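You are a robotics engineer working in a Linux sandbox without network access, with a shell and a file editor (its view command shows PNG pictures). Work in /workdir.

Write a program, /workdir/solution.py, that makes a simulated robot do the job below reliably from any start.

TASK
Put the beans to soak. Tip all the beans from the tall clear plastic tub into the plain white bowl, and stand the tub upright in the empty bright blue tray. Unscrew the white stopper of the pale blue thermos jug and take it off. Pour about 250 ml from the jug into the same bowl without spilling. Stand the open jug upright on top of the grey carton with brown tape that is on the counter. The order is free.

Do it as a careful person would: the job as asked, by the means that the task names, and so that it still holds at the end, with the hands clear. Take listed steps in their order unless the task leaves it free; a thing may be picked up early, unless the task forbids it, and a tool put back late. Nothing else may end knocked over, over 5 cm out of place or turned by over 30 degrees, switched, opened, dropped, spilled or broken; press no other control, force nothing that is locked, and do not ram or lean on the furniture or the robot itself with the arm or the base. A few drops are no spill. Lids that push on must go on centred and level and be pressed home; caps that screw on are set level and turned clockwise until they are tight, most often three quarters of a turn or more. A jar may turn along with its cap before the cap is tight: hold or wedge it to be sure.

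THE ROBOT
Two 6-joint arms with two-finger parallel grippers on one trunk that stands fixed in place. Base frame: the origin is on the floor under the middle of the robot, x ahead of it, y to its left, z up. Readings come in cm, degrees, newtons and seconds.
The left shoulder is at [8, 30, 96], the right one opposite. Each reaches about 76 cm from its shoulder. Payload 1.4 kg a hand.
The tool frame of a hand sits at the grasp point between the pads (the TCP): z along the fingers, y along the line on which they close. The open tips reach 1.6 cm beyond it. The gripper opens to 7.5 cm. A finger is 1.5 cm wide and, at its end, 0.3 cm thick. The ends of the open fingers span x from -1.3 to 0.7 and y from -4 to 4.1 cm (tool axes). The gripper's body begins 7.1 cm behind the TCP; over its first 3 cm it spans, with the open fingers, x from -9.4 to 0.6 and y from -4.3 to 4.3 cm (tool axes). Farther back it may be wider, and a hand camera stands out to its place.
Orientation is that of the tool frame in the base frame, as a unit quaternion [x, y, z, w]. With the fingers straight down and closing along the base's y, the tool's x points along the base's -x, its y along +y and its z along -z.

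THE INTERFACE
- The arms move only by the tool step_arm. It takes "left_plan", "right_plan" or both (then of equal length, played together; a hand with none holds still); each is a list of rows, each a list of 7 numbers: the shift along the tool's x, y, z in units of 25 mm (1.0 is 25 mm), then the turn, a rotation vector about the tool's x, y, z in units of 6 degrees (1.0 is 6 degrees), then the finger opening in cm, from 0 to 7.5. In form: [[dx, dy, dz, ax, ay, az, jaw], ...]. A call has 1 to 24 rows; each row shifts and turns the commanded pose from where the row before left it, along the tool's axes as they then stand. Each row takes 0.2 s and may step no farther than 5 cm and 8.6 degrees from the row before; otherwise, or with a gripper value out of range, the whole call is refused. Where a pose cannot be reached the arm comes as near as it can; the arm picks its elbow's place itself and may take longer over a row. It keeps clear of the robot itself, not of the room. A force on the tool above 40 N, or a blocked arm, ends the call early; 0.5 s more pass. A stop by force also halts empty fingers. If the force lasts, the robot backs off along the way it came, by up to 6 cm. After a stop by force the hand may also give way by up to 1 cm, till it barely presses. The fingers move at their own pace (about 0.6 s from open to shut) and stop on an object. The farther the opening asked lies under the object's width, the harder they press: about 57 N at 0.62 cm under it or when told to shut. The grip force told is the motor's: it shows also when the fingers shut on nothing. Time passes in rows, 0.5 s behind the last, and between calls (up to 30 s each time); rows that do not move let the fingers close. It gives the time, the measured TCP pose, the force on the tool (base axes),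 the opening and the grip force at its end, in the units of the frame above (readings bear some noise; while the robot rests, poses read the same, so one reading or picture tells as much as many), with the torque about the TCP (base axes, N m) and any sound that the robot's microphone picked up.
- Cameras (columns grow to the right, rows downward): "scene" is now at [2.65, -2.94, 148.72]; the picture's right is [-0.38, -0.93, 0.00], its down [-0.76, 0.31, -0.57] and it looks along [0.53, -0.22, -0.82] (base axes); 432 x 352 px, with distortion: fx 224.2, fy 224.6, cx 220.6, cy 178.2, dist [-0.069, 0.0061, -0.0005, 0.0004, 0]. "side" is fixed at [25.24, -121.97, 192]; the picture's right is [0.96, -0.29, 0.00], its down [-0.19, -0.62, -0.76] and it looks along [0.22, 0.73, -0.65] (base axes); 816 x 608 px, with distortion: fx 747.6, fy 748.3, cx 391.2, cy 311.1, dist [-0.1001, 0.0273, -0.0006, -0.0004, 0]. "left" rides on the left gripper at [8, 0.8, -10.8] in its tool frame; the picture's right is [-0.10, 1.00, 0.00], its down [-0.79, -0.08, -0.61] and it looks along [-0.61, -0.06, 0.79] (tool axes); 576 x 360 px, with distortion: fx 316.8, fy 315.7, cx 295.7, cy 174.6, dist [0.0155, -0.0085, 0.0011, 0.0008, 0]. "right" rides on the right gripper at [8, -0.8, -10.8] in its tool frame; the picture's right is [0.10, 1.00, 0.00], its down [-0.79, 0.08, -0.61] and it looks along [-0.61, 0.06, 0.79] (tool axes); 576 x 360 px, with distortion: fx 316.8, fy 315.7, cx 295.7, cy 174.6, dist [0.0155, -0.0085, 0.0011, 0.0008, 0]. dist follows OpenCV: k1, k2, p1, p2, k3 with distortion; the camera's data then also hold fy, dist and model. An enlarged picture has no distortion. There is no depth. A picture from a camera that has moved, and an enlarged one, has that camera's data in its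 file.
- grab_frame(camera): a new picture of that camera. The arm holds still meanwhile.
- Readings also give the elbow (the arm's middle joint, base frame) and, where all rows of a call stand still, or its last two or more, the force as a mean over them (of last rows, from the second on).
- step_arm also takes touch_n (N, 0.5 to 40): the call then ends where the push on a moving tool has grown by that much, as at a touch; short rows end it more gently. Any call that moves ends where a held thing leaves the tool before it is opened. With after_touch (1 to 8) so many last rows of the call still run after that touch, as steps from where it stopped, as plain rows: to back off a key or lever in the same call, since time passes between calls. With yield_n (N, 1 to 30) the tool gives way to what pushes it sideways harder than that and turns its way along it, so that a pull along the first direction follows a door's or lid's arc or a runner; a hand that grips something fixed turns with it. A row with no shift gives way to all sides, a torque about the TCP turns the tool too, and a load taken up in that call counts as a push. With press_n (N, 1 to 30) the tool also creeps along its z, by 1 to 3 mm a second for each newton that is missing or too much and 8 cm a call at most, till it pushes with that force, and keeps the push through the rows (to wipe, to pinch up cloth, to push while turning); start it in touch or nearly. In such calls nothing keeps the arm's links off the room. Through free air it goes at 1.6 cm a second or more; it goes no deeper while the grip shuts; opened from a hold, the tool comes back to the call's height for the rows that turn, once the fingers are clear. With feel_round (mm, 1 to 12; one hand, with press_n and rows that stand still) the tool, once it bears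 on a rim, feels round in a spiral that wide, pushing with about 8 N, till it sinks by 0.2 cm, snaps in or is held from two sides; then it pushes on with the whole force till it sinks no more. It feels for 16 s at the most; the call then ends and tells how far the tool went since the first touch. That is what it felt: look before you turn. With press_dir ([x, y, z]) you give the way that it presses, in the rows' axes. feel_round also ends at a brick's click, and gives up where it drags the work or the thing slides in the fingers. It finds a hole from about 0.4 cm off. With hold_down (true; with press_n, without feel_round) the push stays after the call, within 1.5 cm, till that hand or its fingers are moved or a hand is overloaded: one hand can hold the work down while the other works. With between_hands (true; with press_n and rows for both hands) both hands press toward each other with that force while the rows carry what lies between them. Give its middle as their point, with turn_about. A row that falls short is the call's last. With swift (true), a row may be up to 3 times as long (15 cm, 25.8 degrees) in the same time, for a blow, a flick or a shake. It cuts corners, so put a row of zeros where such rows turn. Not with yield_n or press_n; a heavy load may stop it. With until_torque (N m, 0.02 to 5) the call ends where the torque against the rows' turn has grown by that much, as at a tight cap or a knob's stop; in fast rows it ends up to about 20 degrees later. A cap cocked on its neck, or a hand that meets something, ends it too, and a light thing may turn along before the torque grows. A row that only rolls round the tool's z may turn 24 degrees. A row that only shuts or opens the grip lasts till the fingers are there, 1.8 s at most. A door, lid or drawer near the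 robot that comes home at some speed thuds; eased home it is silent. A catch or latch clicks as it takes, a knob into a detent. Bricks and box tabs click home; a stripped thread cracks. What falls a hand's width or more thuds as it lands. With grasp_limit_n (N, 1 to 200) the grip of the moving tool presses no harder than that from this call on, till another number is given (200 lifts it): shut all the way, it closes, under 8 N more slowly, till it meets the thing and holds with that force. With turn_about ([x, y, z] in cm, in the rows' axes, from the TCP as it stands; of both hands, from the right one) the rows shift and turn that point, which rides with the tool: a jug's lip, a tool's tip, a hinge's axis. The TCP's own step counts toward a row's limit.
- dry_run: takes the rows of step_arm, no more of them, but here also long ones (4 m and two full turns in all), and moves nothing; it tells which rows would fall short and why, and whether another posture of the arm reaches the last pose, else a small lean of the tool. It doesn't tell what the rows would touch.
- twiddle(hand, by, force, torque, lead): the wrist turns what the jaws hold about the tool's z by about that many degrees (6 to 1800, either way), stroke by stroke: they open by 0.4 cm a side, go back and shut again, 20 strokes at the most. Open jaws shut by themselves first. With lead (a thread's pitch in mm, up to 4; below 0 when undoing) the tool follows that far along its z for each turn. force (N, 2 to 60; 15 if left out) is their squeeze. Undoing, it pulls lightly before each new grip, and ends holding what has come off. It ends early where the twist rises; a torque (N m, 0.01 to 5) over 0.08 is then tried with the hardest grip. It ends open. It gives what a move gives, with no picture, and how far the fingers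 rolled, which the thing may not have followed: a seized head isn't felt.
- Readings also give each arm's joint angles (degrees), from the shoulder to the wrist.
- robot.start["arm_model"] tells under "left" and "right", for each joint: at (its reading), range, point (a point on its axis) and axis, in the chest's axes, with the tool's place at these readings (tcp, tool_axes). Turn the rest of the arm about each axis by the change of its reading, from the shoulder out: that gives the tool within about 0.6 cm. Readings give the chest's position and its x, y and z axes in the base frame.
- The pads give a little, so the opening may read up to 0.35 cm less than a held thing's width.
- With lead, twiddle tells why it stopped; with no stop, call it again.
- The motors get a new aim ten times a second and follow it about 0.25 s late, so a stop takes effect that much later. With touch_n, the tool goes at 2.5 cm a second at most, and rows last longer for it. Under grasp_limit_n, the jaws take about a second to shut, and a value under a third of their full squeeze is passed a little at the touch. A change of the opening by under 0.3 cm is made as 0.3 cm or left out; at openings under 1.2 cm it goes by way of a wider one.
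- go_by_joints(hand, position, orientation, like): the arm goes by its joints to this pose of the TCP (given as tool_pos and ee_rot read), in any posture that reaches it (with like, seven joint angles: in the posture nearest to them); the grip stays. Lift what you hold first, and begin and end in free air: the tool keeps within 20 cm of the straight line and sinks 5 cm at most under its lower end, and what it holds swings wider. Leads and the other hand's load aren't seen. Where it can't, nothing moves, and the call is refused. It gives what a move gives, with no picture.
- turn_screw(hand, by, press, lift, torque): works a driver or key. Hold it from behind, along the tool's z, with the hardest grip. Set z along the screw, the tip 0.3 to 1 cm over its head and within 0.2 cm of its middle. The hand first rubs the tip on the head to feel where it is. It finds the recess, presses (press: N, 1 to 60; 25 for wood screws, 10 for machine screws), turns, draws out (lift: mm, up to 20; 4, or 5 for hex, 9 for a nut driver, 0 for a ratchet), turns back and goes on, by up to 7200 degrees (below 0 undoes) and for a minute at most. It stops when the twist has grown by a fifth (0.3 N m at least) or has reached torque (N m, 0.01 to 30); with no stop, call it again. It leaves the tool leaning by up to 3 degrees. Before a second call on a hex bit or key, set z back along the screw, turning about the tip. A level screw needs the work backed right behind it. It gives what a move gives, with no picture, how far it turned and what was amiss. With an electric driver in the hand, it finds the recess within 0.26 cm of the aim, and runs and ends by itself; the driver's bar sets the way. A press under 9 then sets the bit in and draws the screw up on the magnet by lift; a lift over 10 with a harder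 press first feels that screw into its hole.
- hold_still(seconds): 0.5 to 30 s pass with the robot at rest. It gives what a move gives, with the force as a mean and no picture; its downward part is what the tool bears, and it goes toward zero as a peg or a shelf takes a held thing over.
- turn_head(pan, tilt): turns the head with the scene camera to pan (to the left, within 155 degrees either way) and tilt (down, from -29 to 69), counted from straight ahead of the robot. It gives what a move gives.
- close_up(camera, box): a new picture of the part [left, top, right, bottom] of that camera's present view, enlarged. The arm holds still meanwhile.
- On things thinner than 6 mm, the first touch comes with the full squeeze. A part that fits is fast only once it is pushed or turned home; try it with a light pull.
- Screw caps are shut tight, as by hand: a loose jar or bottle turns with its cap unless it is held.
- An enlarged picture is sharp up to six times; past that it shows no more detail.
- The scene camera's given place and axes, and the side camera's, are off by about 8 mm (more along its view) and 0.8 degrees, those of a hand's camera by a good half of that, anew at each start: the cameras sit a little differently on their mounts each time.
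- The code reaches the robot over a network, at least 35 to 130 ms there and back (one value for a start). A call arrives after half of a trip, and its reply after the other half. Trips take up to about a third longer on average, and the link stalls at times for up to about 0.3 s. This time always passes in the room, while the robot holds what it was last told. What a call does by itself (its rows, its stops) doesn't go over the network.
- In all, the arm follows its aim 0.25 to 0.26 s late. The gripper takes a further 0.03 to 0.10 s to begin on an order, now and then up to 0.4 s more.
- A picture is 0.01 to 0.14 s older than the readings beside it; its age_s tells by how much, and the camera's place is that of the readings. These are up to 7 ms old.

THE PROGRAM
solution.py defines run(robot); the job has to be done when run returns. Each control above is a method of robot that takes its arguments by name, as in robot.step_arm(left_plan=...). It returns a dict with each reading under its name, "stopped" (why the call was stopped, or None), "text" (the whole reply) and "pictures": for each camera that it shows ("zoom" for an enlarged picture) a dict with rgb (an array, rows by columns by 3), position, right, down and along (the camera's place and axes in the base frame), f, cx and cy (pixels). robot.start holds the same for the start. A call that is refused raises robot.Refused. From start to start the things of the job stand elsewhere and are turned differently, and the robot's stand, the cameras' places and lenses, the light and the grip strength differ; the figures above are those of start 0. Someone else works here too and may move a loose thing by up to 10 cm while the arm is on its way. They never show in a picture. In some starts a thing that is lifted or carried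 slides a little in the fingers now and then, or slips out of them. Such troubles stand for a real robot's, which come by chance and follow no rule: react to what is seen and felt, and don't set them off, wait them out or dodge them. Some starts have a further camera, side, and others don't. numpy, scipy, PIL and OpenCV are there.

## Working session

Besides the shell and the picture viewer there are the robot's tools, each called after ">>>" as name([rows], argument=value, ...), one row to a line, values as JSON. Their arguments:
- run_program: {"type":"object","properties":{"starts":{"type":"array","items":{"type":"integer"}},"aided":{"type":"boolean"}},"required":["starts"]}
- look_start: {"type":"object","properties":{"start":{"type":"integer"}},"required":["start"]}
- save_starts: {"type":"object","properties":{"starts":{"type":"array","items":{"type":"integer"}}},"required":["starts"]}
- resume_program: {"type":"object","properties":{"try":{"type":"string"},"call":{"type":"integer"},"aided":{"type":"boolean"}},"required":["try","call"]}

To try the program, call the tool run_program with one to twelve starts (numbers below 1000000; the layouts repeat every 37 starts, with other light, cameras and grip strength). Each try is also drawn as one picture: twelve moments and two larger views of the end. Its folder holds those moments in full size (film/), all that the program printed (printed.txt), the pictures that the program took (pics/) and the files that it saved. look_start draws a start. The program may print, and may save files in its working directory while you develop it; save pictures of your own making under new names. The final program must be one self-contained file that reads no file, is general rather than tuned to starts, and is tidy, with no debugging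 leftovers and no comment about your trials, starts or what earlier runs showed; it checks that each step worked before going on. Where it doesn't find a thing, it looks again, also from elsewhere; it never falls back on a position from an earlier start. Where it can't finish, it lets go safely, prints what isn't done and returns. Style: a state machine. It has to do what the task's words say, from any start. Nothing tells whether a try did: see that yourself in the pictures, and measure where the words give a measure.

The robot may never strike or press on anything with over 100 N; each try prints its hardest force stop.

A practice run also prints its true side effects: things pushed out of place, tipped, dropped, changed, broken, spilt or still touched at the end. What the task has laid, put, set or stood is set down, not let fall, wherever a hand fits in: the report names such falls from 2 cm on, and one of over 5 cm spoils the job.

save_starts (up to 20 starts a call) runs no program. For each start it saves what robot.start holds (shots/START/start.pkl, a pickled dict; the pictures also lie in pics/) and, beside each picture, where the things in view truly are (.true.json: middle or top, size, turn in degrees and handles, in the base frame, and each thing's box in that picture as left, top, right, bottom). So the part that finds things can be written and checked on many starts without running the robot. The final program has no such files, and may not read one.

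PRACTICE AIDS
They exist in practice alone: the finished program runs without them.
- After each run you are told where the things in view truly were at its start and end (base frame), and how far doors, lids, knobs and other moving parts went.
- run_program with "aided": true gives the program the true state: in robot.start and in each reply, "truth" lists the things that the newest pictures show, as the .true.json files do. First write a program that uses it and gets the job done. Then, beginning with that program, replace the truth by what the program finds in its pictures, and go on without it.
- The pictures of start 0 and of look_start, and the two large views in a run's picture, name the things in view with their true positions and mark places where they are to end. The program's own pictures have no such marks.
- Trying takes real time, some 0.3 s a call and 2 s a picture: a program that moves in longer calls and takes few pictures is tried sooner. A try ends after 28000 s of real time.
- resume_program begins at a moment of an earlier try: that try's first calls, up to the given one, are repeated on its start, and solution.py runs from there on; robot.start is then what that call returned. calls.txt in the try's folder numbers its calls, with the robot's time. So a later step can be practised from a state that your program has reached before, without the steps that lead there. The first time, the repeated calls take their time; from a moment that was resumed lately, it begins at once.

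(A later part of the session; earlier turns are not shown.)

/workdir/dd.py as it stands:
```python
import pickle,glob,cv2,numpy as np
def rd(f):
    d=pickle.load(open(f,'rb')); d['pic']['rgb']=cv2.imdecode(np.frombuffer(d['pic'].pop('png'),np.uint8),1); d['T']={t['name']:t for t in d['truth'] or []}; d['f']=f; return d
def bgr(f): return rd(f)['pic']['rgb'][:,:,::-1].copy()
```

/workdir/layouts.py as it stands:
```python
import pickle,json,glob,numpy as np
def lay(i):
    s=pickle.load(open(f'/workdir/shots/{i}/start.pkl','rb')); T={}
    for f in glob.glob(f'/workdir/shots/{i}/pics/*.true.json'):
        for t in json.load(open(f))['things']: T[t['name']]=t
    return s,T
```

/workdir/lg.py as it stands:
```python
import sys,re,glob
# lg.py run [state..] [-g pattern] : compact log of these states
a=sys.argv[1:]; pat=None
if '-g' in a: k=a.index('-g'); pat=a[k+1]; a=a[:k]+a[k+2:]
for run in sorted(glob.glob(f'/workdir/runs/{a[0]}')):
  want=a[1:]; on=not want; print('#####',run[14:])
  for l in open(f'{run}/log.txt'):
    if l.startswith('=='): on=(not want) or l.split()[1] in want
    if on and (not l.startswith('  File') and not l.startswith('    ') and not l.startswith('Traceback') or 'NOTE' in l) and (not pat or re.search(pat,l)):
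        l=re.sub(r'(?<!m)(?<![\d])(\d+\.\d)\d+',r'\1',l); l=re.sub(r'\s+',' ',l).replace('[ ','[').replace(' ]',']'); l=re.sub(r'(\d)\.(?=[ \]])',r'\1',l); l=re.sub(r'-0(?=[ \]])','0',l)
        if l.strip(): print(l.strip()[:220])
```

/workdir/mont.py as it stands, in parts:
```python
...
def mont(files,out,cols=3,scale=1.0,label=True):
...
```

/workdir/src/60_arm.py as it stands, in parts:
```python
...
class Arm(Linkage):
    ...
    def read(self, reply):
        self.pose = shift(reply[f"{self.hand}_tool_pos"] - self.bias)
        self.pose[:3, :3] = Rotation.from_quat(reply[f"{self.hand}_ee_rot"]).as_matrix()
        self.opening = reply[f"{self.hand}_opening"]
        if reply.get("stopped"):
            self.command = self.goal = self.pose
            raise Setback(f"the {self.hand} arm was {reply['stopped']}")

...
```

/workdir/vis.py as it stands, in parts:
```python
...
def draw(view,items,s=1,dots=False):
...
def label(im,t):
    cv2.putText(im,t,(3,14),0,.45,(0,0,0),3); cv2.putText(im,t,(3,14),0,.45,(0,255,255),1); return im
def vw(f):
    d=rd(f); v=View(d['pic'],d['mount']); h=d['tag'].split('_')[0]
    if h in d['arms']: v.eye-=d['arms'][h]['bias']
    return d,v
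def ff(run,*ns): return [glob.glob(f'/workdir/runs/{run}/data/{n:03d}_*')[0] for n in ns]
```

```bash
cd /workdir && cat mont.py; cat > /tmp/a.py <<'E'
exec(open('/workdir/vis.py').read())
ims=[]
for f in ff('020_start14',125,131,134,145):
    d,v=vw(f); a=d['arms']['left']; held=a['pose']@a['load']
    im=draw(v,[(held,open_jug_outline,(0,0,255))],1 if v.size[0]>440 else 1.4); ims.append(label(im,f.split('/')[-1])); print(v.size)
mont(ims,'/tmp/m.png',2)
E
python /tmp/a.py
```

```text
import sys,cv2,numpy as np
def mont(files,out,cols=3,scale=1.0,label=True):
    ims=[]
    for f in files:
        im=cv2.imread(f) if isinstance(f,str) else f
        if scale!=1: im=cv2.resize(im,None,fx=scale,fy=scale,interpolation=cv2.INTER_CUBIC if scale>1 else cv2.INTER_AREA)
        if label and isinstance(f,str): cv2.putText(im,f[-28:],(3,12),0,0.4,(0,255,255),1)
        ims.append(im)
    h=max(i.shape[0] for i in ims); w=max(i.shape[1] for i in ims)
    rows=(len(ims)+cols-1)//cols
    M=np.zeros((rows*h,cols*w,3),np.uint8)
    for k,i in enumerate(ims): M[k//cols*h:k//cols*h+i.shape[0],k%cols*w:k%cols*w+i.shape[1]]=i
    cv2.imwrite(out,M)
if __name__=='__main__':
    mont(sys.argv[4:],sys.argv[1],int(sys.argv[2]),float(sys.argv[3]))
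[432 349]
[432 349]
[432 352]
[432 349]
```

View /tmp/m.png

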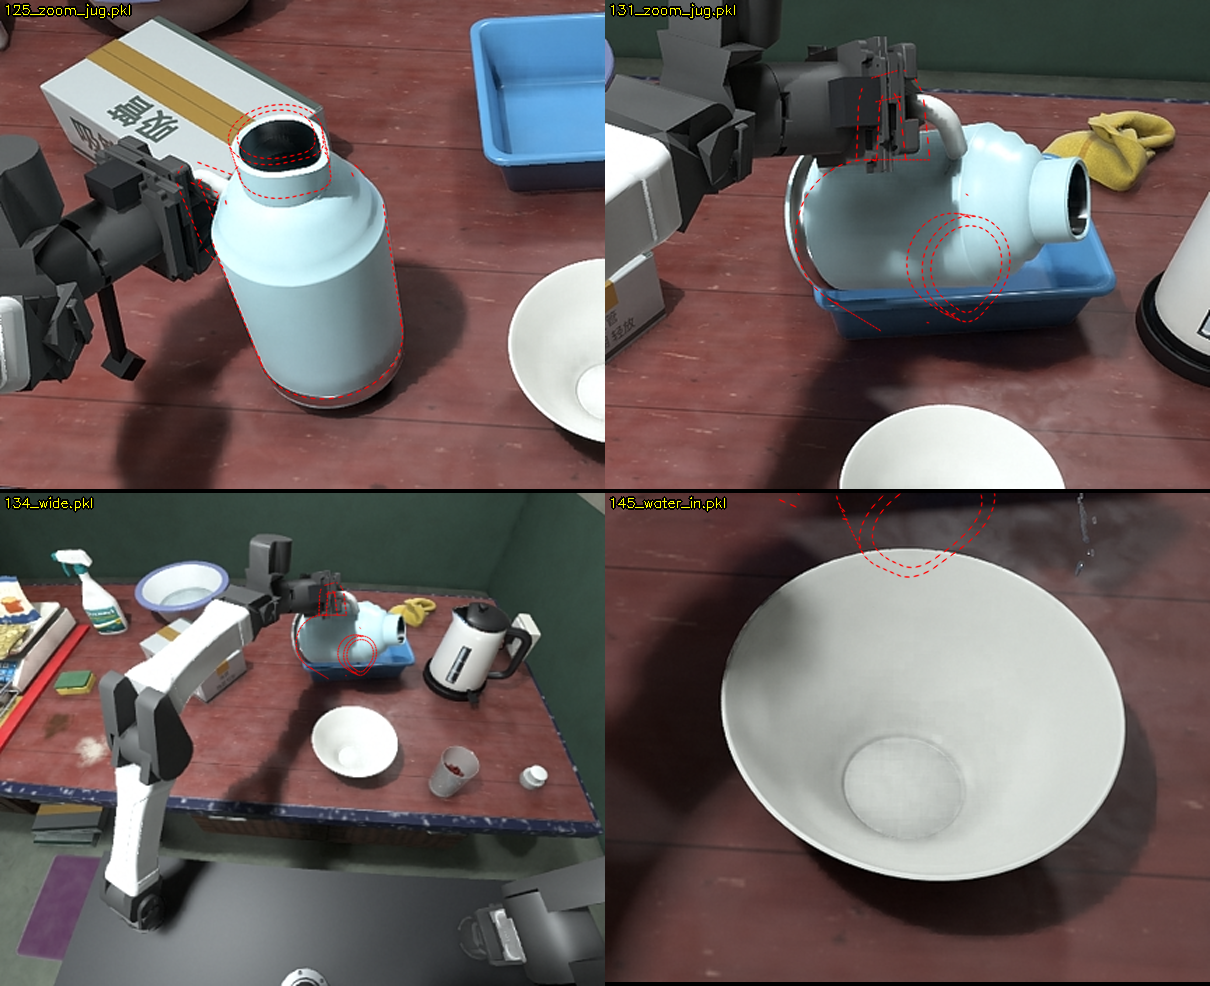

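```bash
cd /workdir && ls runs/020_start14 runs/020_start14/film; sed -n '386,403p' runs/020_start14/calls.txt | cut -c1-330
```

```text
runs/020_start14:
calls.txt
data
film
film.png
log.txt
pics
printed.txt
solution.py

runs/020_start14/film:
00_0s.png
01_630s.png
02_849s.png
03_874s.png
04_894s.png
05_907s.png
06_913s.png
07_923s.png
08_933s.png
09_941s.png
10_945s.png
11_948s.png
386 384.3 s close_up
387 384.6 s close_up
388 385.8 s go_by_joints
389 386.7 s go_by_joints
390 387.5 s go_by_joints
391 388.4 s go_by_joints
392 389.3 s go_by_joints
393 390.1 s go_by_joints
394 391.0 s go_by_joints
395 391.9 s go_by_joints
396 392.8 s go_by_joints
397 393.7 s go_by_joints
398 394.6 s go_by_joints
399 395.5 s go_by_joints
400 396.6 s go_by_joints
401 397.4 s go_by_joints
402 398.2 s go_by_joints
403 398.4 s close_up
```

```bash
cd /workdir && python lg.py '020_start*' lift_jug pour_water place_jug -g 'inspect jug|weigh|SETB' | cut -c1-150 | grep -v "does not reach\|only" | head -120
```

```text
##### 020_start0
[369 372] r weigh at [48.8 -4.3 97.6] err [0 -0.1 -0.5] [-1 1 -1] W 14.2 op 1.4
#125 inspect jug m0.75 [38.5 1.4 87.5] y143 t2.3 guess [-0.5 0.2 0] t1.4 true [39.1 2.2 87.1] y142 t2
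#131 inspect jug m0.70 [52.1 -57.9 96.6] y100 t56.5 guess [-0.3 0.8 -0.8] t60.2 true [51.4 -46.8 93.2] y97 t58
[463 439] r weigh at [64 -2.8 110] err [-0.1 0.5 -0.1] [1 -1 0] W 10.1 op 1.4
#160 inspect jug m0.59 [65.7 8.6 97.7] y74 t8.4 guess [-0.3 0.7 -2.1] t0.3 true [65.9 8.3 98.7] y68 t10
#161 inspect jug m0.61 [65.6 7.1 97.1] y73 t1.3 guess [-0.5 -0.5 0.2] t0.7 true [65.2 7.1 97.8] y65 t3
##### 020_start1
[188 213] l weigh at [49.7 15.1 97.6] err [0.1 0.2 -0.3] [0 1 1] W 13.6 op 1.4
#61 inspect jug m0.76 [42.8 6.1 88.1] y-127 t0.9 guess [1.5 -0.1 0.2] t1.6 true [42.7 5.6 87.4] y-122 t2
#67 inspect jug m0.46 [56.8 -1.2 97.8] y-104 t58.4 guess [-0.1 -1.1 -1.3] t59.7 true [53.4 -12.8 95] y-98 t59
[277 270] l weigh at [72.3 21 110.2] err [0 -0.2 0.2] [-1 0 0] W 9.6 op 1.4
#100 inspect jug m0.72 [72.3 10.2 100.6] y-78 t1.5 guess [-1.6 1.1 0.3] t0.7 true [73.3 9.6 100.1] y-73 t1
#101 inspect jug m0.73 [73.6 9.9 97.7] y-77 t2.1 guess [-0.2 0.3 -0.1] t0.8 true [74.7 9.4 97.4] y-72 t0
##### 020_start11
[225 247] l weigh at [53.8 28.1 97.6] err [-0.1 0 -0.4] [0 1 0] W 13.4 op 1.4
#65 inspect jug m0.70 [48.8 18.1 87.5] y-109 t1.8 guess [1.3 0.3 -0.1] t1.3 true [48 17.6 87.3] y-108 t3
#71 inspect jug m0.64 [69.2 5.7 102.5] y-123 t56.4 guess [0.2 -1.7 -1.3] t60.1 true [62 -3.5 100] y-118 t58
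[313 302] l weigh at [68.9 36 110.6] err [0.2 -0.2 0.4] [-1 -1 0] W 9.7 op 1.4
#103 inspect jug m0.70 [66.3 24.9 100.6] y-76 t7.3 guess [-3.7 0.8 0.2] t0.7 true [67.9 25.4 100.3] y-74 t6
#104 inspect jug m0.72 [70 24.8 97.5] y-72 t0.3 guess [0.2 0.3 0.1] t0.7 true [69.9 25 97.3] y-72 t1
##### 020_start14
[381 383] l weigh at [52.2 27.5 97.5] err [0 0.1 -0.4] [0 1 1] W 14.4 op 1.4
#125 inspect jug m0.79 [46.2 18 87.6] y-115 t2.4 guess [0.4 0.1 -0.1] t1.1 true [44.7 18 87.3] y-117 t1
#131 inspect jug m0.33 [68.5 0.3 100] y-162 t56.2 guess [1.6 -0.8 -0.9] t58.6 true [65.2 -6.6 95.3] y-71 t68
#132 inspect jug m0.31 [72.6 1.9 96.5] y-162 t55.5 guess [5.8 0.8 -4.4] t58.6 true [65.1 -6.7 95.3] y-72 t68
#169 inspect jug m0.32 [66.1 2.6 105.5] y-154 t62.9 guess [-2.4 2.1 0] t64.8 true [58.8 -5.1 99.1] y-132 t65
#170 inspect jug m0.41 [73.7 -4.5 100.7] y-152 t59.9 guess [5.2 -5.1 -4.8] t64.8 true [58.6 -5.1 98.8] y-134 t64
#207 inspect jug m0.33 [68.3 -2.9 106.4] y-155 t62.6 guess [-0.1 -3.7 1.6] t64.1 true [58.2 -4.7 99] y-137 t65
#208 inspect jug m0.45 [73.4 -3.9 100.9] y-155 t60.3 guess [5 -4.6 -3.9] t64.1 true [58.2 -4.7 99] y-137 t65
#245 inspect jug m0.25 [52.5 15.3 101] y-104 t56.8 guess [-0.9 -0.4 2.1] t59.8 true [44.8 11 97.3] y-83 t63
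#246 inspect jug m0.33 [53.6 8.9 102] y-103 t57.4 guess [0.3 -6.8 3.1] t59.8 true [44.8 11 97.3] y-83 t63
#283 inspect jug m0.26 [53.3 15.1 102.6] y-104 t59.7 guess [0 -0.3 3.7] t59.2 true [44.6 10.7 97.4] y-84 t63
#284 inspect jug m0.36 [53.6 8.8 101.9] y-104 t57.2 guess [0.3 -6.7 3] t59.2 true [44.5 10.7 97.4] y-84 t63
#321 inspect jug m0.27 [52.6 15.3 103] y-103 t59.3 guess [-0.7 -0.3 4.1] t59.4 true [44.7 10.9 97.4] y-83 t63
#322 inspect jug m0.34 [53.7 8.8 102] y-103 t57.4 guess [0.4 -6.7 3.1] t59.4 true [44.7 10.9 97.4] y-83 t63
#359 inspect jug m0.27 [52.5 14.8 103.3] y-103 t60.1 guess [-0.8 -0.7 4.5] t59.3 true [44.6 10.7 97.3] y-84 t63
#360 inspect jug m0.34 [53.7 8.7 101.9] y-103 t56.9 guess [0.4 -6.8 3.1] t59.3 true [44.6 10.7 97.3] y-84 t63
##### 020_start2
[185 207] l weigh at [56.6 3.9 96.7] err [0 0.2 -0.8] [0 1 1] W 13.2 op 1.4
#58 inspect jug m0.83 [45.3 0.7 87.2] y-156 t2.2 guess [0.3 -0.1 -0.1] t1.2 true [43.3 2.1 86.9] y-157 t2
#62 inspect jug m0.58 [61.4 -13.9 95.7] y-134 t56.7 guess [0 -2.4 -1.9] t59.9 true [51.3 -19.2 93.4] y-137 t59
[266 259] l weigh at [72.9 24.1 109.9] err [0.3 0 0.4] [0 -1 0] W 10.4 op 1.4
#90 inspect jug m0.70 [71.9 12.5 101] y-75 t9.9 guess [-3.3 0.3 0.5] t1.2 true [72.7 15.1 100.8] y-72 t8
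#91 inspect jug m0.74 [76 12.9 96.7] y-72 t0.2 guess [1.3 0.5 -0.5] t0.2 true [73.9 14.9 96.9] y-70 t1
##### 020_start21
##### 020_start29
[288 290] l weigh at [51.6 19.1 97.4] err [-0.1 0 -0.8] [0 1 0] W 12.8 op 1.6
#127 inspect jug m0.79 [40.8 13.7 86.7] y-159 t6.6 guess [0.5 -3.6 -0.7] t1.2 true [39 14.1 86.7] y-180 t6
#133 inspect jug m0.58 [57.9 6.1 96.5] y-114 t58.8 guess [-0.3 -3.4 -0.7] t60.3 true [50.5 -4.8 93.4] y-134 t58
[386 353] l weigh at [71 24.9 109.6] err [0.1 -0.2 -0.5] [-2 -3 0] W 14.2 op 1.6
#165 inspect jug m0.73 [74.5 14.7 99.9] y-66 t2.8 guess [0.8 0.3 0.9] t0.3 true [73.1 14.1 99.8] y-72 t4
#166 inspect jug m0.69 [74.5 15 97.4] y-65 t2.0 guess [0.2 0.5 0.2] t0.1 true [73.6 14 97.1] y-69 t2
##### 020_start3
[392 359] l weigh at [49.5 10.8 97.3] err [-0.1 0.1 -0.4] [0 1 1] W 14.2 op 1.4
#157 inspect jug m0.80 [40.6 4.7 87.5] y-134 t2.6 guess [0.9 0.4 -0.3] t1.2 true [39.7 4.4 87.1] y-137 t2
#163 inspect jug m0.62 [61.6 -8.1 96.7] y-128 t56.2 guess [-0.6 -1.6 -1.5] t59.9 true [52.8 -16.2 94.3] y-137 t58
[479 412] l weigh at [67.3 32.8 109.9] err [0.4 0 0.2] [-1 -1 0] W 10.5 op 1.4
#194 inspect jug m0.73 [67.6 21.6 100.7] y-70 t6.4 guess [-2.7 0.2 0.3] t1.3 true [69.2 21.8 100.4] y-69 t5
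#195 inspect jug m0.77 [71.6 22.2 97.8] y-69 t3.0 guess [1.5 0.6 -0.2] t0.9 true [70.4 21.6 97.7] y-67 t1
##### 020_start4
[199 228] l weigh at [49.5 20.8 97.7] err [-0.1 0.1 -0.3] [0 1 1] W 14.2 op 1.4
#62 inspect jug m0.79 [41.2 12.3 87.9] y-125 t1.7 guess [0.3 0.2 0.1] t1.0 true [40.3 13.4 87.5] y-127 t1
#68 inspect jug m0.60 [60.4 -0.7 96.2] y-126 t56.2 guess [0 -1.8 -1.3] t59.9 true [53 -8.2 93.6] y-127 t58
[282 284] l weigh at [71.4 23.2 110.1] err [0.1 -0.4 0.1] [0 0 0] W 9.6 op 1.4
#98 inspect jug m0.69 [72.1 11.9 99.8] y-76 t3.7 guess [-1 0.6 -0.3] t0.4 true [71.8 13.3 99.9] y-76 t4
#99 inspect jug m0.72 [71.8 11.8 97.5] y-76 t1.3 guess [-1.2 0.1 0.1] t0.3 true [72 13.1 97.3] y-74 t1
##### 020_start5
[315 323] l weigh at [52.4 23.5 97.3] err [-0.2 0 -0.7] [0 2 1] W 14.4 op 1.4
#97 inspect jug m0.72 [45.9 13.8 87.2] y-119 t3.2 guess [0.9 -0.2 -0.3] t2.4 true [46.1 14 87] y-113 t4
#103 inspect jug m0.69 [69.5 1.6 101.5] y-137 t59.1 guess [-1 -1.3 -0.2] t60.6 true [60.1 -5 97.9] y-133 t60
[396 378] l weigh at [72.6 34.2 110.2] err [0 0 0.1] [-1 0 0] W 11.4 op 1.4
#130 inspect jug m0.71 [68.7 23.9 99.8] y-103 t3.6 guess [0.3 0.8 -0.4] t0.7 true [69.1 24.7 99.8] y-99 t3
#131 inspect jug m0.71 [68.6 23 97.6] y-104 t0.7 guess [0.1 0 -0.2] t0.4 true [68.1 23.8 97.8] y-100 t2
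##### 020_start7
[304 309] l weigh at [50 19.6 97.8] err [0.1 0.2 -0.2] [0 1 1] W 13.8 op 1.5
#97 inspect jug m0.71 [44.8 8.9 87.3] y-178 t3.6 guess [0.3 -0.5 -0.4] t1.0 true [44.5 8.5 87.2] y-103 t3
##### 020_start8
[265 268] r weigh at [47.1 -13.2 97.8] err [0.1 -0.1 -0.3] [0 0 -1] W 12.2 op 1.6
#94 inspect jug m0.74 [40.9 -4.1 87] y126 t3.2 guess [1.2 -0.3 -0.7] t0.5 true [38.8 -3.2 87.2] y139 t1
#100 inspect jug m0.69 [57.2 -53.4 97.7] y113 t55.8 guess [-0.7 1.9 0.2] t60.4 true [51 -42.9 94.5] y136 t56
[354 326] r weigh at [70.9 -23.3 110.1] err [0.1 0.3 0] [0 0 0] W 7.5 op 1.6
#130 inspect jug m0.76 [71 -12 98.8] y77 t5.9 guess [-1.2 -0.5 -1.3] t0.4 true [70.8 -9.9 98.7] y88 t6
#131 inspect jug m0.74 [72.3 -11.9 97.1] y79 t0.9 guess [0.3 0 -0.2] t0.2 true [71.6 -10.8 96.8] y87 t0
```

```bash
cd /workdir && python lg.py '020_start3' take_tub tip_beans check_beans | grep -v "inspect bowl" | cut -c1-230; grep -n "NOTE\|MOVED" runs/020_start3/log.txt | cut -c1-300 | tail -8
```

```text
##### 020_start3
== take_tub 534 t438 real 2369
#221 inspect tub m0.96 [45 -58.7 84.9] y128 t0.3 guess [0 -0.2 -0.1] t0.0 true [43.8 -58.6 85] y7 t0
#222 inspect tub m0.35 [48.7 -64.6 81.4] y129 t1.3 guess [-3.8 3 -3.6] t0.0 true [43.8 -58.6 85] y7 t0
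standing tub [45 -58.7 85] 128
[538 450] r travel at [36.9 -54.6 94] err [-0.3 -0.2 0.5] [-1 0 0] W 0.0 op 7.5
#223 inspect tub m0.55 [45.1 -58.8 84.8] y129 t0.8 guess [0.1 -0.1 -0.2] t0.0 true [43.8 -58.6 85] y7 t0
#225 inspect tub m0.58 [46.2 -60.2 83.7] y123 t0.7 guess [1.2 -1.5 -1.3] t0.0 true [43.8 -58.6 85] y7 t0
#226 inspect tub m0.54 [46.5 -60.6 83.3] y127 t0.3 guess [-6 1.1 -1.7] t0.0 true [43.8 -58.6 85] y7 t0
[543 451] r settle at [37.2 -54.2 93.3] err [0.1 0.1 -0.2] [0 0 0] W 0.0 op 7.5
#227 sight tub m0.58 off [-0.7 -1.1 1.6] rot [-6 -1 0] bias [0 0 0] tub [43.8, -58.6, 90.5] y7 t0 stopper [39.0, -46.4, 87.3] y159 t0
[545 453] r glide at [40.7 -56 91.7] err [0.1 0.3 -0.3] [0 0 0] W 0.0 op 7.5
[546 454] r settle at [40.7 -56.1 91.8] err [0.1 0.2 -0.2] [0 0 0] W 0.0 op 7.5
#228 sight tub m0.64 off [0 -0.3 -0.2] rot [-6 -2 1] bias [-1.1 -0.6 1.6] tub [43.8, -58.6, 90.5] y7 t0 stopper [39.0, -46.4, 87.3] y159 t0
[548 455] r glide at [44.9 -58.5 91.9] err [-0.1 0.2 -0.1] [0 0 0] W 0.0 op 7.5
[548 455] r settle at [44.9 -58.5 91.9] err [-0.1 0.2 -0.1] [0 0 0] W 0.0 op 7.5
#229 sight tub m0.54 off [0.9 -0.2 -0.3] rot [-6 -2 2] bias [-1.3 -0.8 1.4] tub [44.7, -59.7, 90.5] y-7 t0 stopper [39.0, -46.4, 87.3] y159 t0
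[550 456] r hop at [45.1 -58.6 92.1] err [0.1 0 0.1] [0 0 0] W 0.0 op 7.5
[550 456] r settle at [45.1 -58.6 92.1] err [0.1 0 0.1] [0 0 0] W 0.0 op 7.5
#230 sight tub m0.56 off [0.9 -0.2 0] rot [-6 -2 -1] bias [-0.6 -1.5 1.1] tub [45.4, -60.3, 90.5] y-8 t1 stopper [39.0, -46.4, 87.3] y159 t0
[552 458] r hop at [45.1 -58.7 92.1] err [0.1 0 0.1] [0 -1 0] W 0.0 op 7.5
[553 459] r set_jaw at [45.2 -58.7 92.1] err [0.2 -0.1 0.1] [0 0 0] W 0.0 op 7.3
[554 460] r relax at [45.1 -58.8 92.1] err [-0.1 -0.1 0] [0 0 0] W 0.0 op 7.3
[559 463] r lift at [45 -58.6 96.2] err [-0.1 0.1 -0.9] [1 1 0] W 1.5 op 7.2
== tip_beans 559 t463 real 2421
#231 sight tub m0.61 off [1 -0.3 0.1] rot [-3 -3 -2] bias [0.1 -2.1 1.1] tub [46.0, -60.9, 94.5] y-11 t3 stopper [39.0, -46.4, 87.3] y159 t0
[562 471] r travel at [45.4 -33.3 105.2] err [-0.1 -0.2 0.1] [0 0 0] W 1.5 op 7.2
#232 sight tub m0.54 off [1.1 0 -0.2] rot [1 -8 1] bias [0.1 -2.1 1.1] tub [45.7, -35.3, 104.2] y78 t22 stopper [39.0, -46.4, 87.3] y159 t0
[569 474] r glide at [45.2 -34.1 103.7] err [0 -0.2 -0.3] [0 0 0] W 1.5 op 7.2
[569 474] r settle at [45.2 -34.1 103.7] err [0 -0.2 -0.3] [0 0 0] W 1.5 op 7.2
[572 488] r follow at [44.7 -26.8 105] err [0 -0.2 0.4] [-1 0 0] W 1.5 op 7.0
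[573 492] r follow at [44.7 -26.7 105] err [0 -0.2 0.5] [0 0 -1] W 1.5 op 7.0
[574 497] r follow at [45.1 -33.8 104.1] err [0 0.1 0.1] [0 0 0] W 0.3 op 7.0
== check_beans 574 t497 real 2562
NOTE 575 step_arm heard: thud
NOTE 575 step_arm stopped in row 8 (right hand): the held thing left the tool; the commanded pose is now the measured one
NOTE 575 step_arm [('heard', 'thud')]
[575 500] r travel at [39.1 -28.1 107] err [0 0 0] [0 0 0] W 0.3 op 5.2
!! SETBACK check_beans the right arm was stopped in row 8 (right hand): the held thing left the tool; the commanded pose is now the measured one
291:     MOVED 335 large preserved egg [48.8 75.4 92.5] -> [49.3 80.8 92.5] t 0
347:     MOVED 407 blue tray [ 86.  -20.9  85.3] -> [ 86.  -20.9  88.7] t 0
452:     MOVED 548 bean tub [ 43.8 -58.6  90.5] -> [ 44.7 -59.7  90.5] t 0
456:     MOVED 550 bean tub [ 44.7 -59.7  90.5] -> [ 45.4 -60.3  90.5] t 1
460:     MOVED 552 bean tub [ 45.4 -60.3  90.5] -> [ 46.  -60.9  90.6] t 1
479:     NOTE 575 step_arm heard: thud
480:     NOTE 575 step_arm stopped in row 8 (right hand): the held thing left the tool; the commanded pose is now the measured one
481:     NOTE 575 step_arm [('heard', 'thud')]
```

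```bash
cd /workdir && python lg.py '020_start*' take_tub tip_beans check_beans place_tub -g 'sight tub|set_jaw|beans_in|land' | cut -c1-150 | sed 's/bias.*tub/ /; s/err.*op/op/' | head -150
```

```text
##### 020_start0
#196 sight tub m0.61 off [0.4 0.9 0.3] rot [3 1 -1]   [39.2, -58.2, 90.5] y23 t0
#197 sight tub m0.60 off [0.1 -0.3 0.2] rot [2 0 -2]   [39.2, -58.2, 90.5] y23 t0
#198 sight tub m0.55 off [0.2 0.2 0.1] rot [2 0 1]   [39.5, -58.6, 90.6] y29 t1
[540 496] r set_jaw at [38.8 -59 92] op 7.1
#199 sight tub m0.56 off [0 0.1 0] rot [2 0 -2]   [39.6, -58.4, 94.8] y30 t2
#200 sight tub m0.57 off [0.2 -0.1 0.1] rot [-3 -3 -2]   [47.5, -41.8, 103.9] y164 t35
#206 sight tub m0.64 off [0 0 0] rot [-1 0 1]   [37.8, -1.0, 114.4] y176 t45 stopper [40.4, 30.6, 87.3] y154 t0
#207 beans_in_tub False m0.77 tilt 44.7/44.6
#213 sight tub m0.59 off [0.1 0 0.1] rot [0 0 0]   [78.3, -26.1, 100.5] y107 t23
[585 564] r land at [78.8 -26.1 93.1] op 7.0
[587 566] r set_jaw at [78.8 -26.2 93.1] op 7.4
#219 beans_in_bowl True m0.92 tilt 120.0/119.8
##### 020_start1
#136 sight tub m0.58 off [-0.1 -1.1 1.9] rot [-3 -3 -2]   [50.7, -47.7, 90.5] y-157 t0 stopper [40.4, -65.1, 87.3] y110 t0
#137 sight tub m0.46 off [0.1 -0.1 -0.1] rot [-3 0 -4]   [50.7, -47.7, 90.5] y-157 t0 stopper [40.4, -65.1, 87.3] y110 t0
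#138 sight tub m0.53 off [0.8 -0.2 -0.4] rot [-3 -3 -1]   [51.5, -48.3, 90.5] y-174 t0 stopper [40.4, -65.1, 87.3] y110 t0
#139 sight tub m0.57 off [0.1 -0.3 -0.1] rot [-3 -3 5]   [51.5, -48.6, 90.5] y-176 t0 stopper [40.4, -65.1, 87.3] y110 t0
[354 322] r set_jaw at [51.1 -47.2 92] op 7.2
#140 sight tub m0.53 off [0.3 0.2 0.2] rot [-2 -2 2]   [51.3, -48.7, 94.5] y-177 t1 stopper [40.4, -65.1, 87.3] y110 t0
#141 sight tub m0.61 off [-0.2 -0.1 -0.1] rot [-1 -1 -1]   [49.2, -18.6, 104.5] y157 t35
#147 sight tub m0.56 off [0 0.2 -0.1] rot [0 0 0]   [37.1, -20.1, 115.2] y-139 t46
#148 beans_in_tub False m0.81 tilt 120.0/120.3
#154 sight tub m0.58 off [0.1 -0.1 0.3] rot [0 1 1]   [79.5, -25.4, 101.2] y-143 t25
[401 387] r land at [80.3 -23.6 93.1] op 7.2
[403 389] r set_jaw at [80.3 -23.6 93.1] op 7.4
#160 beans_in_bowl True m0.94 tilt 120.0/120.3
##### 020_start11
#137 sight tub m0.61 off [-0.3 -0.5 1.2] rot [-2 -2 1]   [41.9, -42.1, 90.5] y-65 t0 stopper [39.7, -25.5, 87.3] y176 t0
#138 sight tub m0.52 off [0.1 -0.2 0] rot [-2 -1 -1]   [41.9, -42.1, 90.5] y-65 t0 stopper [39.7, -25.5, 87.3] y176 t0
#139 sight tub m0.50 off [-0.4 0 -0.5] rot [-2 -2 2]   [42.0, -42.2, 90.5] y-68 t0 stopper [39.7, -25.5, 87.3] y176 t0
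#140 sight tub m0.54 off [-0.1 0.1 0] rot [-2 -3 3]   [42.0, -42.3, 90.5] y-68 t0 stopper [39.7, -25.5, 87.3] y176 t0
[388 350] r set_jaw at [42.7 -42.5 92.1] op 7.1
#141 sight tub m0.52 off [0.2 -0.1 0.1] rot [-2 -1 -1]   [41.7, -42.3, 94.8] y-68 t1 stopper [39.7, -25.5, 87.3] y176 t0
#142 sight tub m0.59 off [-0.2 0 -0.1] rot [1 -2 -1]   [49.2, -7.0, 103.9] y-57 t36 stopper [39.7, -25.5, 87.3] y176 t0
#148 sight tub m0.60 off [0.4 0.1 1] rot [1 -7 1]   [36.7, 0.5, 115.7] y-22 t50 stopper [39.7, -25.5, 87.3] y176 t0
#149 beans_in_tub False m0.80 tilt 120.0/120.2
#155 sight tub m0.62 off [0.2 0.1 0.2] rot [1 1 -1]   [72.8, -18.7, 100.4] y0 t17 stopper [39.7, -25.5, 87.3] y176 t0
[433 412] r land at [75.5 -18.1 92.7] op 7.0
[435 414] r set_jaw at [75.6 -18.2 92.7] op 7.5
#161 beans_in_bowl False m0.85 tilt 120.0/120.2
##### 020_start14
#426 sight tub m0.52 off [1.8 1.7 -1] rot [-1 4 1]   [37.0, -28.8, 90.5] y117 t0 stopper [39.5, -50.7, 87.3] y-163 t0
#427 sight tub m0.64 off [-0.8 -1.1 0.1] rot [-1 3 1]   [37.0, -28.7, 90.5] y117 t0 stopper [39.5, -50.7, 87.3] y-163 t0
#428 sight tub m0.68 off [0.9 -0.1 -0.1] rot [-2 2 -2]   [37.8, -27.6, 90.5] y134 t0 stopper [39.5, -50.7, 87.3] y-163 t0
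#429 sight tub m0.66 off [0.1 -0.1 0.1] rot [-2 2 -1]   [37.8, -27.6, 90.5] y134 t0 stopper [39.5, -50.7, 87.3] y-163 t0
[988 771] r set_jaw at [37.4 -29.2 92] op 7.2
#430 sight tub m0.55 off [-0.1 -0.1 -2.3] rot [-1 0 1]   [37.7, -27.4, 92.8] y129 t2 stopper [39.5, -50.7, 87.3] y-163 t0
#431 sight tub m0.49 off [0.1 0.1 -0.2] rot [-2 -2 -2]   [39.6, 1.4, 102.6] y45 t36
#436 sight tub m0.49 off [0.2 0.1 0.3] rot [-1 -4 2]   [43.2, 2.4, 115.4] y106 t55
#437 beans_in_tub False m0.88 tilt 120.0/120.2
#443 sight tub m0.51 off [0.5 0 0.3] rot [0 1 1]   [75.3, -15.6, 101.2] y93 t26
[1032 836] r land at [75.8 -17.6 95.2] op 7.3
[1034 838] r set_jaw at [75.8 -17.6 95.3] op 7.4
#449 beans_in_bowl True m0.90 tilt 120.0/120.2
##### 020_start2
#126 sight tub m0.58 off [-0.1 1.5 -0.6] rot [-1 3 2]   [38.5, -46.5, 90.5] y23 t0 stopper [44.7, -66.2, 87.3] y149 t0
#127 sight tub m0.64 off [-0.1 0 0.5] rot [-1 2 -1]   [38.5, -46.5, 90.5] y23 t0 stopper [44.7, -66.2, 87.3] y149 t0
#128 sight tub m0.59 off [-0.2 0.1 0.1] rot [-1 1 0]   [38.6, -46.5, 90.5] y23 t0 stopper [44.7, -66.2, 87.3] y149 t0
[339 306] r set_jaw at [39.4 -48.1 91.9] op 7.2
#129 sight tub m0.58 off [0.2 -0.1 0.3] rot [-1 3 -2]   [38.5, -46.5, 94.9] y22 t2 stopper [44.7, -66.2, 87.3] y149 t0
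#130 sight tub m0.54 off [0 -0.1 -0.2] rot [0 -2 1]   [43.2, -36.2, 103.3] y75 t30 stopper [44.7, -66.2, 87.3] y149 t0
#136 sight tub m0.60 off [-0.2 0.1 -0.2] rot [1 -1 -1]   [36.2, -7.8, 106.8] y45 t41
#137 beans_in_tub False m0.89 tilt 120.0/120.4
#143 sight tub m0.61 off [0.1 -0.1 0.3] rot [0 1 -2]   [75.1, -29.8, 100.3] y9 t14
[383 364] r land at [77.2 -30.6 92.9] op 7.0
[385 366] r set_jaw at [77.2 -30.6 92.9] op 7.5
#149 beans_in_bowl True m0.93 tilt 120.0/120.4
##### 020_start21
#199 sight tub m0.49 off [0.9 -1.2 0.4] rot [0 1 -5]   [48.6, -14.5, 90.5] y-82 t0
#200 sight tub m0.51 off [-0.5 -0.2 0] rot [-1 0 3]   [48.6, -14.5, 90.5] y-82 t0
#201 sight tub m0.54 off [-0.1 0.1 -0.2] rot [0 0 -2]   [48.9, -14.8, 90.5] y-89 t0
[212 106] l set_jaw at [49.6 -13.9 92.5] op 7.2
#202 sight tub m0.52 off [0.1 0 0.1] rot [0 -1 3]   [48.8, -14.8, 94.0] y-89 t1
#203 sight tub m0.61 off [-0.1 0 -0.1] rot [2 -2 3]   [51.7, 19.2, 104.0] y-133 t35 stopper [44.3, 50.6, 109.3] y-65 t0
#208 sight tub m0.67 off [0.1 0 0.1] rot [1 0 -2]   [43.8, 17.3, 107.3] y-64 t46 stopper [44.3, 50.6, 109.3] y-65 t0
#209 beans_in_tub False m0.83 tilt 46.2/46.1
#215 sight tub m0.58 off [0.2 0 0.3] rot [1 1 -2]   [77.5, 24.0, 99.7] y-55 t18 stopper [44.3, 50.6, 109.3] y-65 t0
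[258 170] l land at [79.9 25.5 93] op 7.2
[260 172] l set_jaw at [79.9 25.6 93] op 7.4
#221 beans_in_bowl True m0.87 tilt 120.0/120.7
##### 020_start29
#194 sight tub m0.51 off [0 -1.6 1.4] rot [2 -2 -4]   [39.4, -42.5, 90.5] y-29 t0 stopper [45.1, -57.6, 87.3] y104 t0
#195 sight tub m0.54 off [0 -0.3 0.2] rot [2 -2 -1]   [39.4, -42.5, 90.5] y-29 t0 stopper [45.1, -57.6, 87.3] y104 t0
#196 sight tub m0.54 off [0.3 0 -0.3] rot [2 -3 0]   [39.7, -43.0, 90.5] y-20 t0 stopper [45.1, -57.6, 87.3] y104 t0
#197 sight tub m0.55 off [0 0 0] rot [2 -4 0]   [39.7, -43.0, 90.5] y-19 t0 stopper [45.1, -57.6, 87.3] y104 t0
[453 398] r set_jaw at [40.7 -42.1 92.3] op 7.2
#198 sight tub m0.54 off [0.2 0 0.2] rot [2 -3 -1]   [39.7, -42.9, 94.9] y-19 t1 stopper [45.1, -57.6, 87.3] y104 t0
#199 sight tub m0.53 off [0.4 0.1 -0.1] rot [-1 0 -2]   [48.0, -22.6, 104.2] y130 t32 stopper [45.1, -57.6, 87.3] y104 t0
#205 sight tub m0.55 off [0 -0.1 0] rot [0 -1 2]   [36.0, -19.9, 105.6] y77 t40 stopper [45.1, -57.6, 87.3] y104 t0
#206 beans_in_tub False m0.76 tilt 120.0/119.9
#212 sight tub m0.57 off [0 0 0] rot [-1 0 2]   [72.3, -14.9, 100.1] y61 t12
[497 461] r land at [75.5 -13 93.3] op 7.1
[499 463] r set_jaw at [75.5 -13.1 93.3] op 7.4
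#218 beans_in_bowl True m0.96 tilt 120.0/119.9
##### 020_start3
#227 sight tub m0.58 off [-0.7 -1.1 1.6] rot [-6 -1 0]   [43.8, -58.6, 90.5] y7 t0 stopper [39.0, -46.4, 87.3] y159 t0
#228 sight tub m0.64 off [0 -0.3 -0.2] rot [-6 -2 1]   [43.8, -58.6, 90.5] y7 t0 stopper [39.0, -46.4, 87.3] y159 t0
#229 sight tub m0.54 off [0.9 -0.2 -0.3] rot [-6 -2 2]   [44.7, -59.7, 90.5] y-7 t0 stopper [39.0, -46.4, 87.3] y159 t0
#230 sight tub m0.56 off [0.9 -0.2 0] rot [-6 -2 -1]   [45.4, -60.3, 90.5] y-8 t1 stopper [39.0, -46.4, 87.3] y159 t0
[553 459] r set_jaw at [45.2 -58.7 92.1] op 7.3
#231 sight tub m0.61 off [1 -0.3 0.1] rot [-3 -3 -2]   [46.0, -60.9, 94.5] y-11 t3 stopper [39.0, -46.4, 87.3] y159 t0
#232 sight tub m0.54 off [1.1 0 -0.2] rot [1 -8 1]   [45.7, -35.3, 104.2] y78 t22 stopper [39.0, -46.4, 87.3] y159 t0
##### 020_start4
#132 sight tub m0.48 off [-0.5 0 0] rot [-3 1 1]   [35.2, -48.1, 90.5] y-16 t0 stopper [46.4, -62.1, 87.3] y174 t0
#133 sight tub m0.56 off [-0.5 0.3 0] rot [-3 1 -2]   [35.2, -48.1, 90.5] y-16 t0 stopper [46.4, -62.1, 87.3] y174 t0
#134 sight tub m0.54 off [0.7 -0.3 -0.1] rot [-2 0 0]   [35.2, -49.3, 90.5] y-31 t0 stopper [46.4, -62.1, 87.3] y174 t0
#135 sight tub m0.57 off [0.1 -0.1 0] rot [-2 0 -2]   [35.3, -49.4, 90.5] y-34 t0 stopper [46.4, -62.1, 87.3] y174 t0
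[356 337] r set_jaw at [35.6 -49.4 92.2] op 7.2
#136 sight tub m0.57 off [0.4 0 0.4] rot [-2 2 -1]   [35.1, -49.4, 95.0] y-34 t0 stopper [46.4, -62.1, 87.3] y174 t0
#137 sight tub m0.52 off [0 -0.2 -0.1] rot [1 -4 2]   [46.9, -27.8, 103.3] y113 t33 stopper [46.4, -62.1, 87.3] y174 t0
#143 sight tub m0.66 off [0 0.1 -0.3] rot [-2 -1 3]   [35.4, -9.3, 115.0] y56 t46
#144 beans_in_tub False m0.81 tilt 120.0/119.7
#150 sight tub m0.63 off [0.2 -0.1 0.5] rot [0 0 2]   [75.2, -25.7, 101.5] y39 t20
[403 405] r land at [76.9 -25.9 92.8] op 7.2
[405 407] r set_jaw at [76.9 -26 92.8] op 7.2
#156 beans_in_bowl True m0.91 tilt 120.0/119.7
##### 020_start5
#162 sight tub m0.56 off [-0.2 0.7 1.7] rot [5 -3 0]   [37.6, -44.5, 90.5] y175 t0 stopper [35.5, -61.8, 87.3] y178 t0
#163 sight tub m0.57 off [0.2 -0.4 -0.1] rot [5 -3 -3]   [37.6, -44.5, 90.5] y175 t0 stopper [35.5, -61.8, 87.3] y178 t0
#164 sight tub m0.54 off [1.3 0.2 -0.3] rot [4 -4 1]   [38.5, -46.1, 90.5] y-160 t0 stopper [35.5, -61.8, 87.3] y178 t0
#165 sight tub m0.55 off [0.6 0.1 -0.1] rot [4 -4 -1]   [38.8, -46.6, 90.5] y-151 t1 stopper [35.5, -61.8, 87.3] y178 t0
[467 429] r set_jaw at [37.7 -45.2 92.1] op 7.3
#166 sight tub m0.58 off [0.1 0.2 0] rot [3 -4 4]   [38.9, -46.7, 94.9] y-147 t1 stopper [35.5, -61.8, 87.3] y178 t0
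#167 sight tub m0.56 off [0.4 -0.1 0] rot [1 0 2]   [53.2, -23.0, 103.5] y-2 t34
#173 sight tub m0.69 off [0.1 0 0] rot [-1 -5 2]   [30.5, -1.7, 114.9] y-3 t42
#174 beans_in_tub False m0.78 tilt 120.0/120.2
#180 sight tub m0.65 off [0.2 -0.1 0.1] rot [-1 0 2]   [75.1, -28.6, 100.9] y-72 t17
[512 496] r land at [75.8 -26.6 92.4] op 7.1
[514 498] r set_jaw at [75.8 -26.5 92.4] op 7.4
#186 beans_in_bowl True m0.90 tilt 120.0/120.2
##### 020_start7
#165 sight tub m0.67 off [-0.3 -0.8 2.4] rot [-2 -3 1]   [44.5, -52.6, 90.5] y-109 t0 stopper [39.7, -38.2, 87.3] y127 t0
#166 sight tub m0.59 off [-0.2 -0.3 -0.3] rot [-2 -4 3]   [44.5, -52.6, 90.5] y-109 t0 stopper [39.7, -38.2, 87.3] y127 t0
#167 sight tub m0.58 off [0 -0.1 -0.4] rot [-2 -4 -1]   [44.8, -52.7, 90.5] y-104 t0 stopper [39.7, -38.2, 87.3] y127 t0
[406 366] r set_jaw at [45.2 -52.4 92.4] op 7.2
#168 sight tub m0.55 off [0.4 0.1 0.3] rot [-1 -2 -3]   [44.7, -52.6, 94.6] y-104 t1 stopper [39.7, -38.2, 87.3] y127 t0
#169 sight tub m0.59 off [0 -0.1 0] rot [-1 -1 1]   [50.7, -29.4, 104.6] y3 t34 stopper [39.7, -38.2, 87.3] y127 t0
#175 sight tub m0.63 off [-0.3 -0.2 -0.4] rot [1 -2 -1]   [28.3, -11.0, 114.9] y-31 t37 stopper [39.7, -38.2, 87.3] y127 t0
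#176 beans_in_tub False m0.63 tilt 120.0/119.5
#182 sight tub m0.58 off [0.2 -0.1 0.2] rot [0 1 -1]   [77.2, -18.7, 101.1] y-76 t19 stopper [39.7, -38.2, 87.3] y127 t0
[453 433] r land at [79.5 -18.2 92.9] op 7.1
[455 435] r set_jaw at [79.5 -18.2 92.9] op 7.5
#188 beans_in_bowl True m0.88 tilt 120.0/119.5
##### 020_start8
#166 sight tub m0.62 off [0.4 -1.7 0.4] rot [-1 1 0]   [41.6, -70.0, 90.5] y145 t0 stopper [38.6, 34.3, 87.3] y162 t0
#167 sight tub m0.63 off [0.2 -0.1 0.3] rot [0 0 -2]   [41.6, -70.0, 90.5] y145 t0 stopper [38.6, 34.3, 87.3] y162 t0
#168 sight tub m0.58 off [-0.3 -0.2 0] rot [0 -2 0]   [41.6, -70.0, 90.5] y145 t0 stopper [38.6, 34.3, 87.3] y162 t0
[429 376] r set_jaw at [42.7 -71.6 92] op 7.1
#169 sight tub m0.52 off [0.4 0.3 0.4] rot [0 2 2]   [41.8, -70.0, 94.6] y146 t1 stopper [38.6, 34.3, 87.3] y162 t0
```

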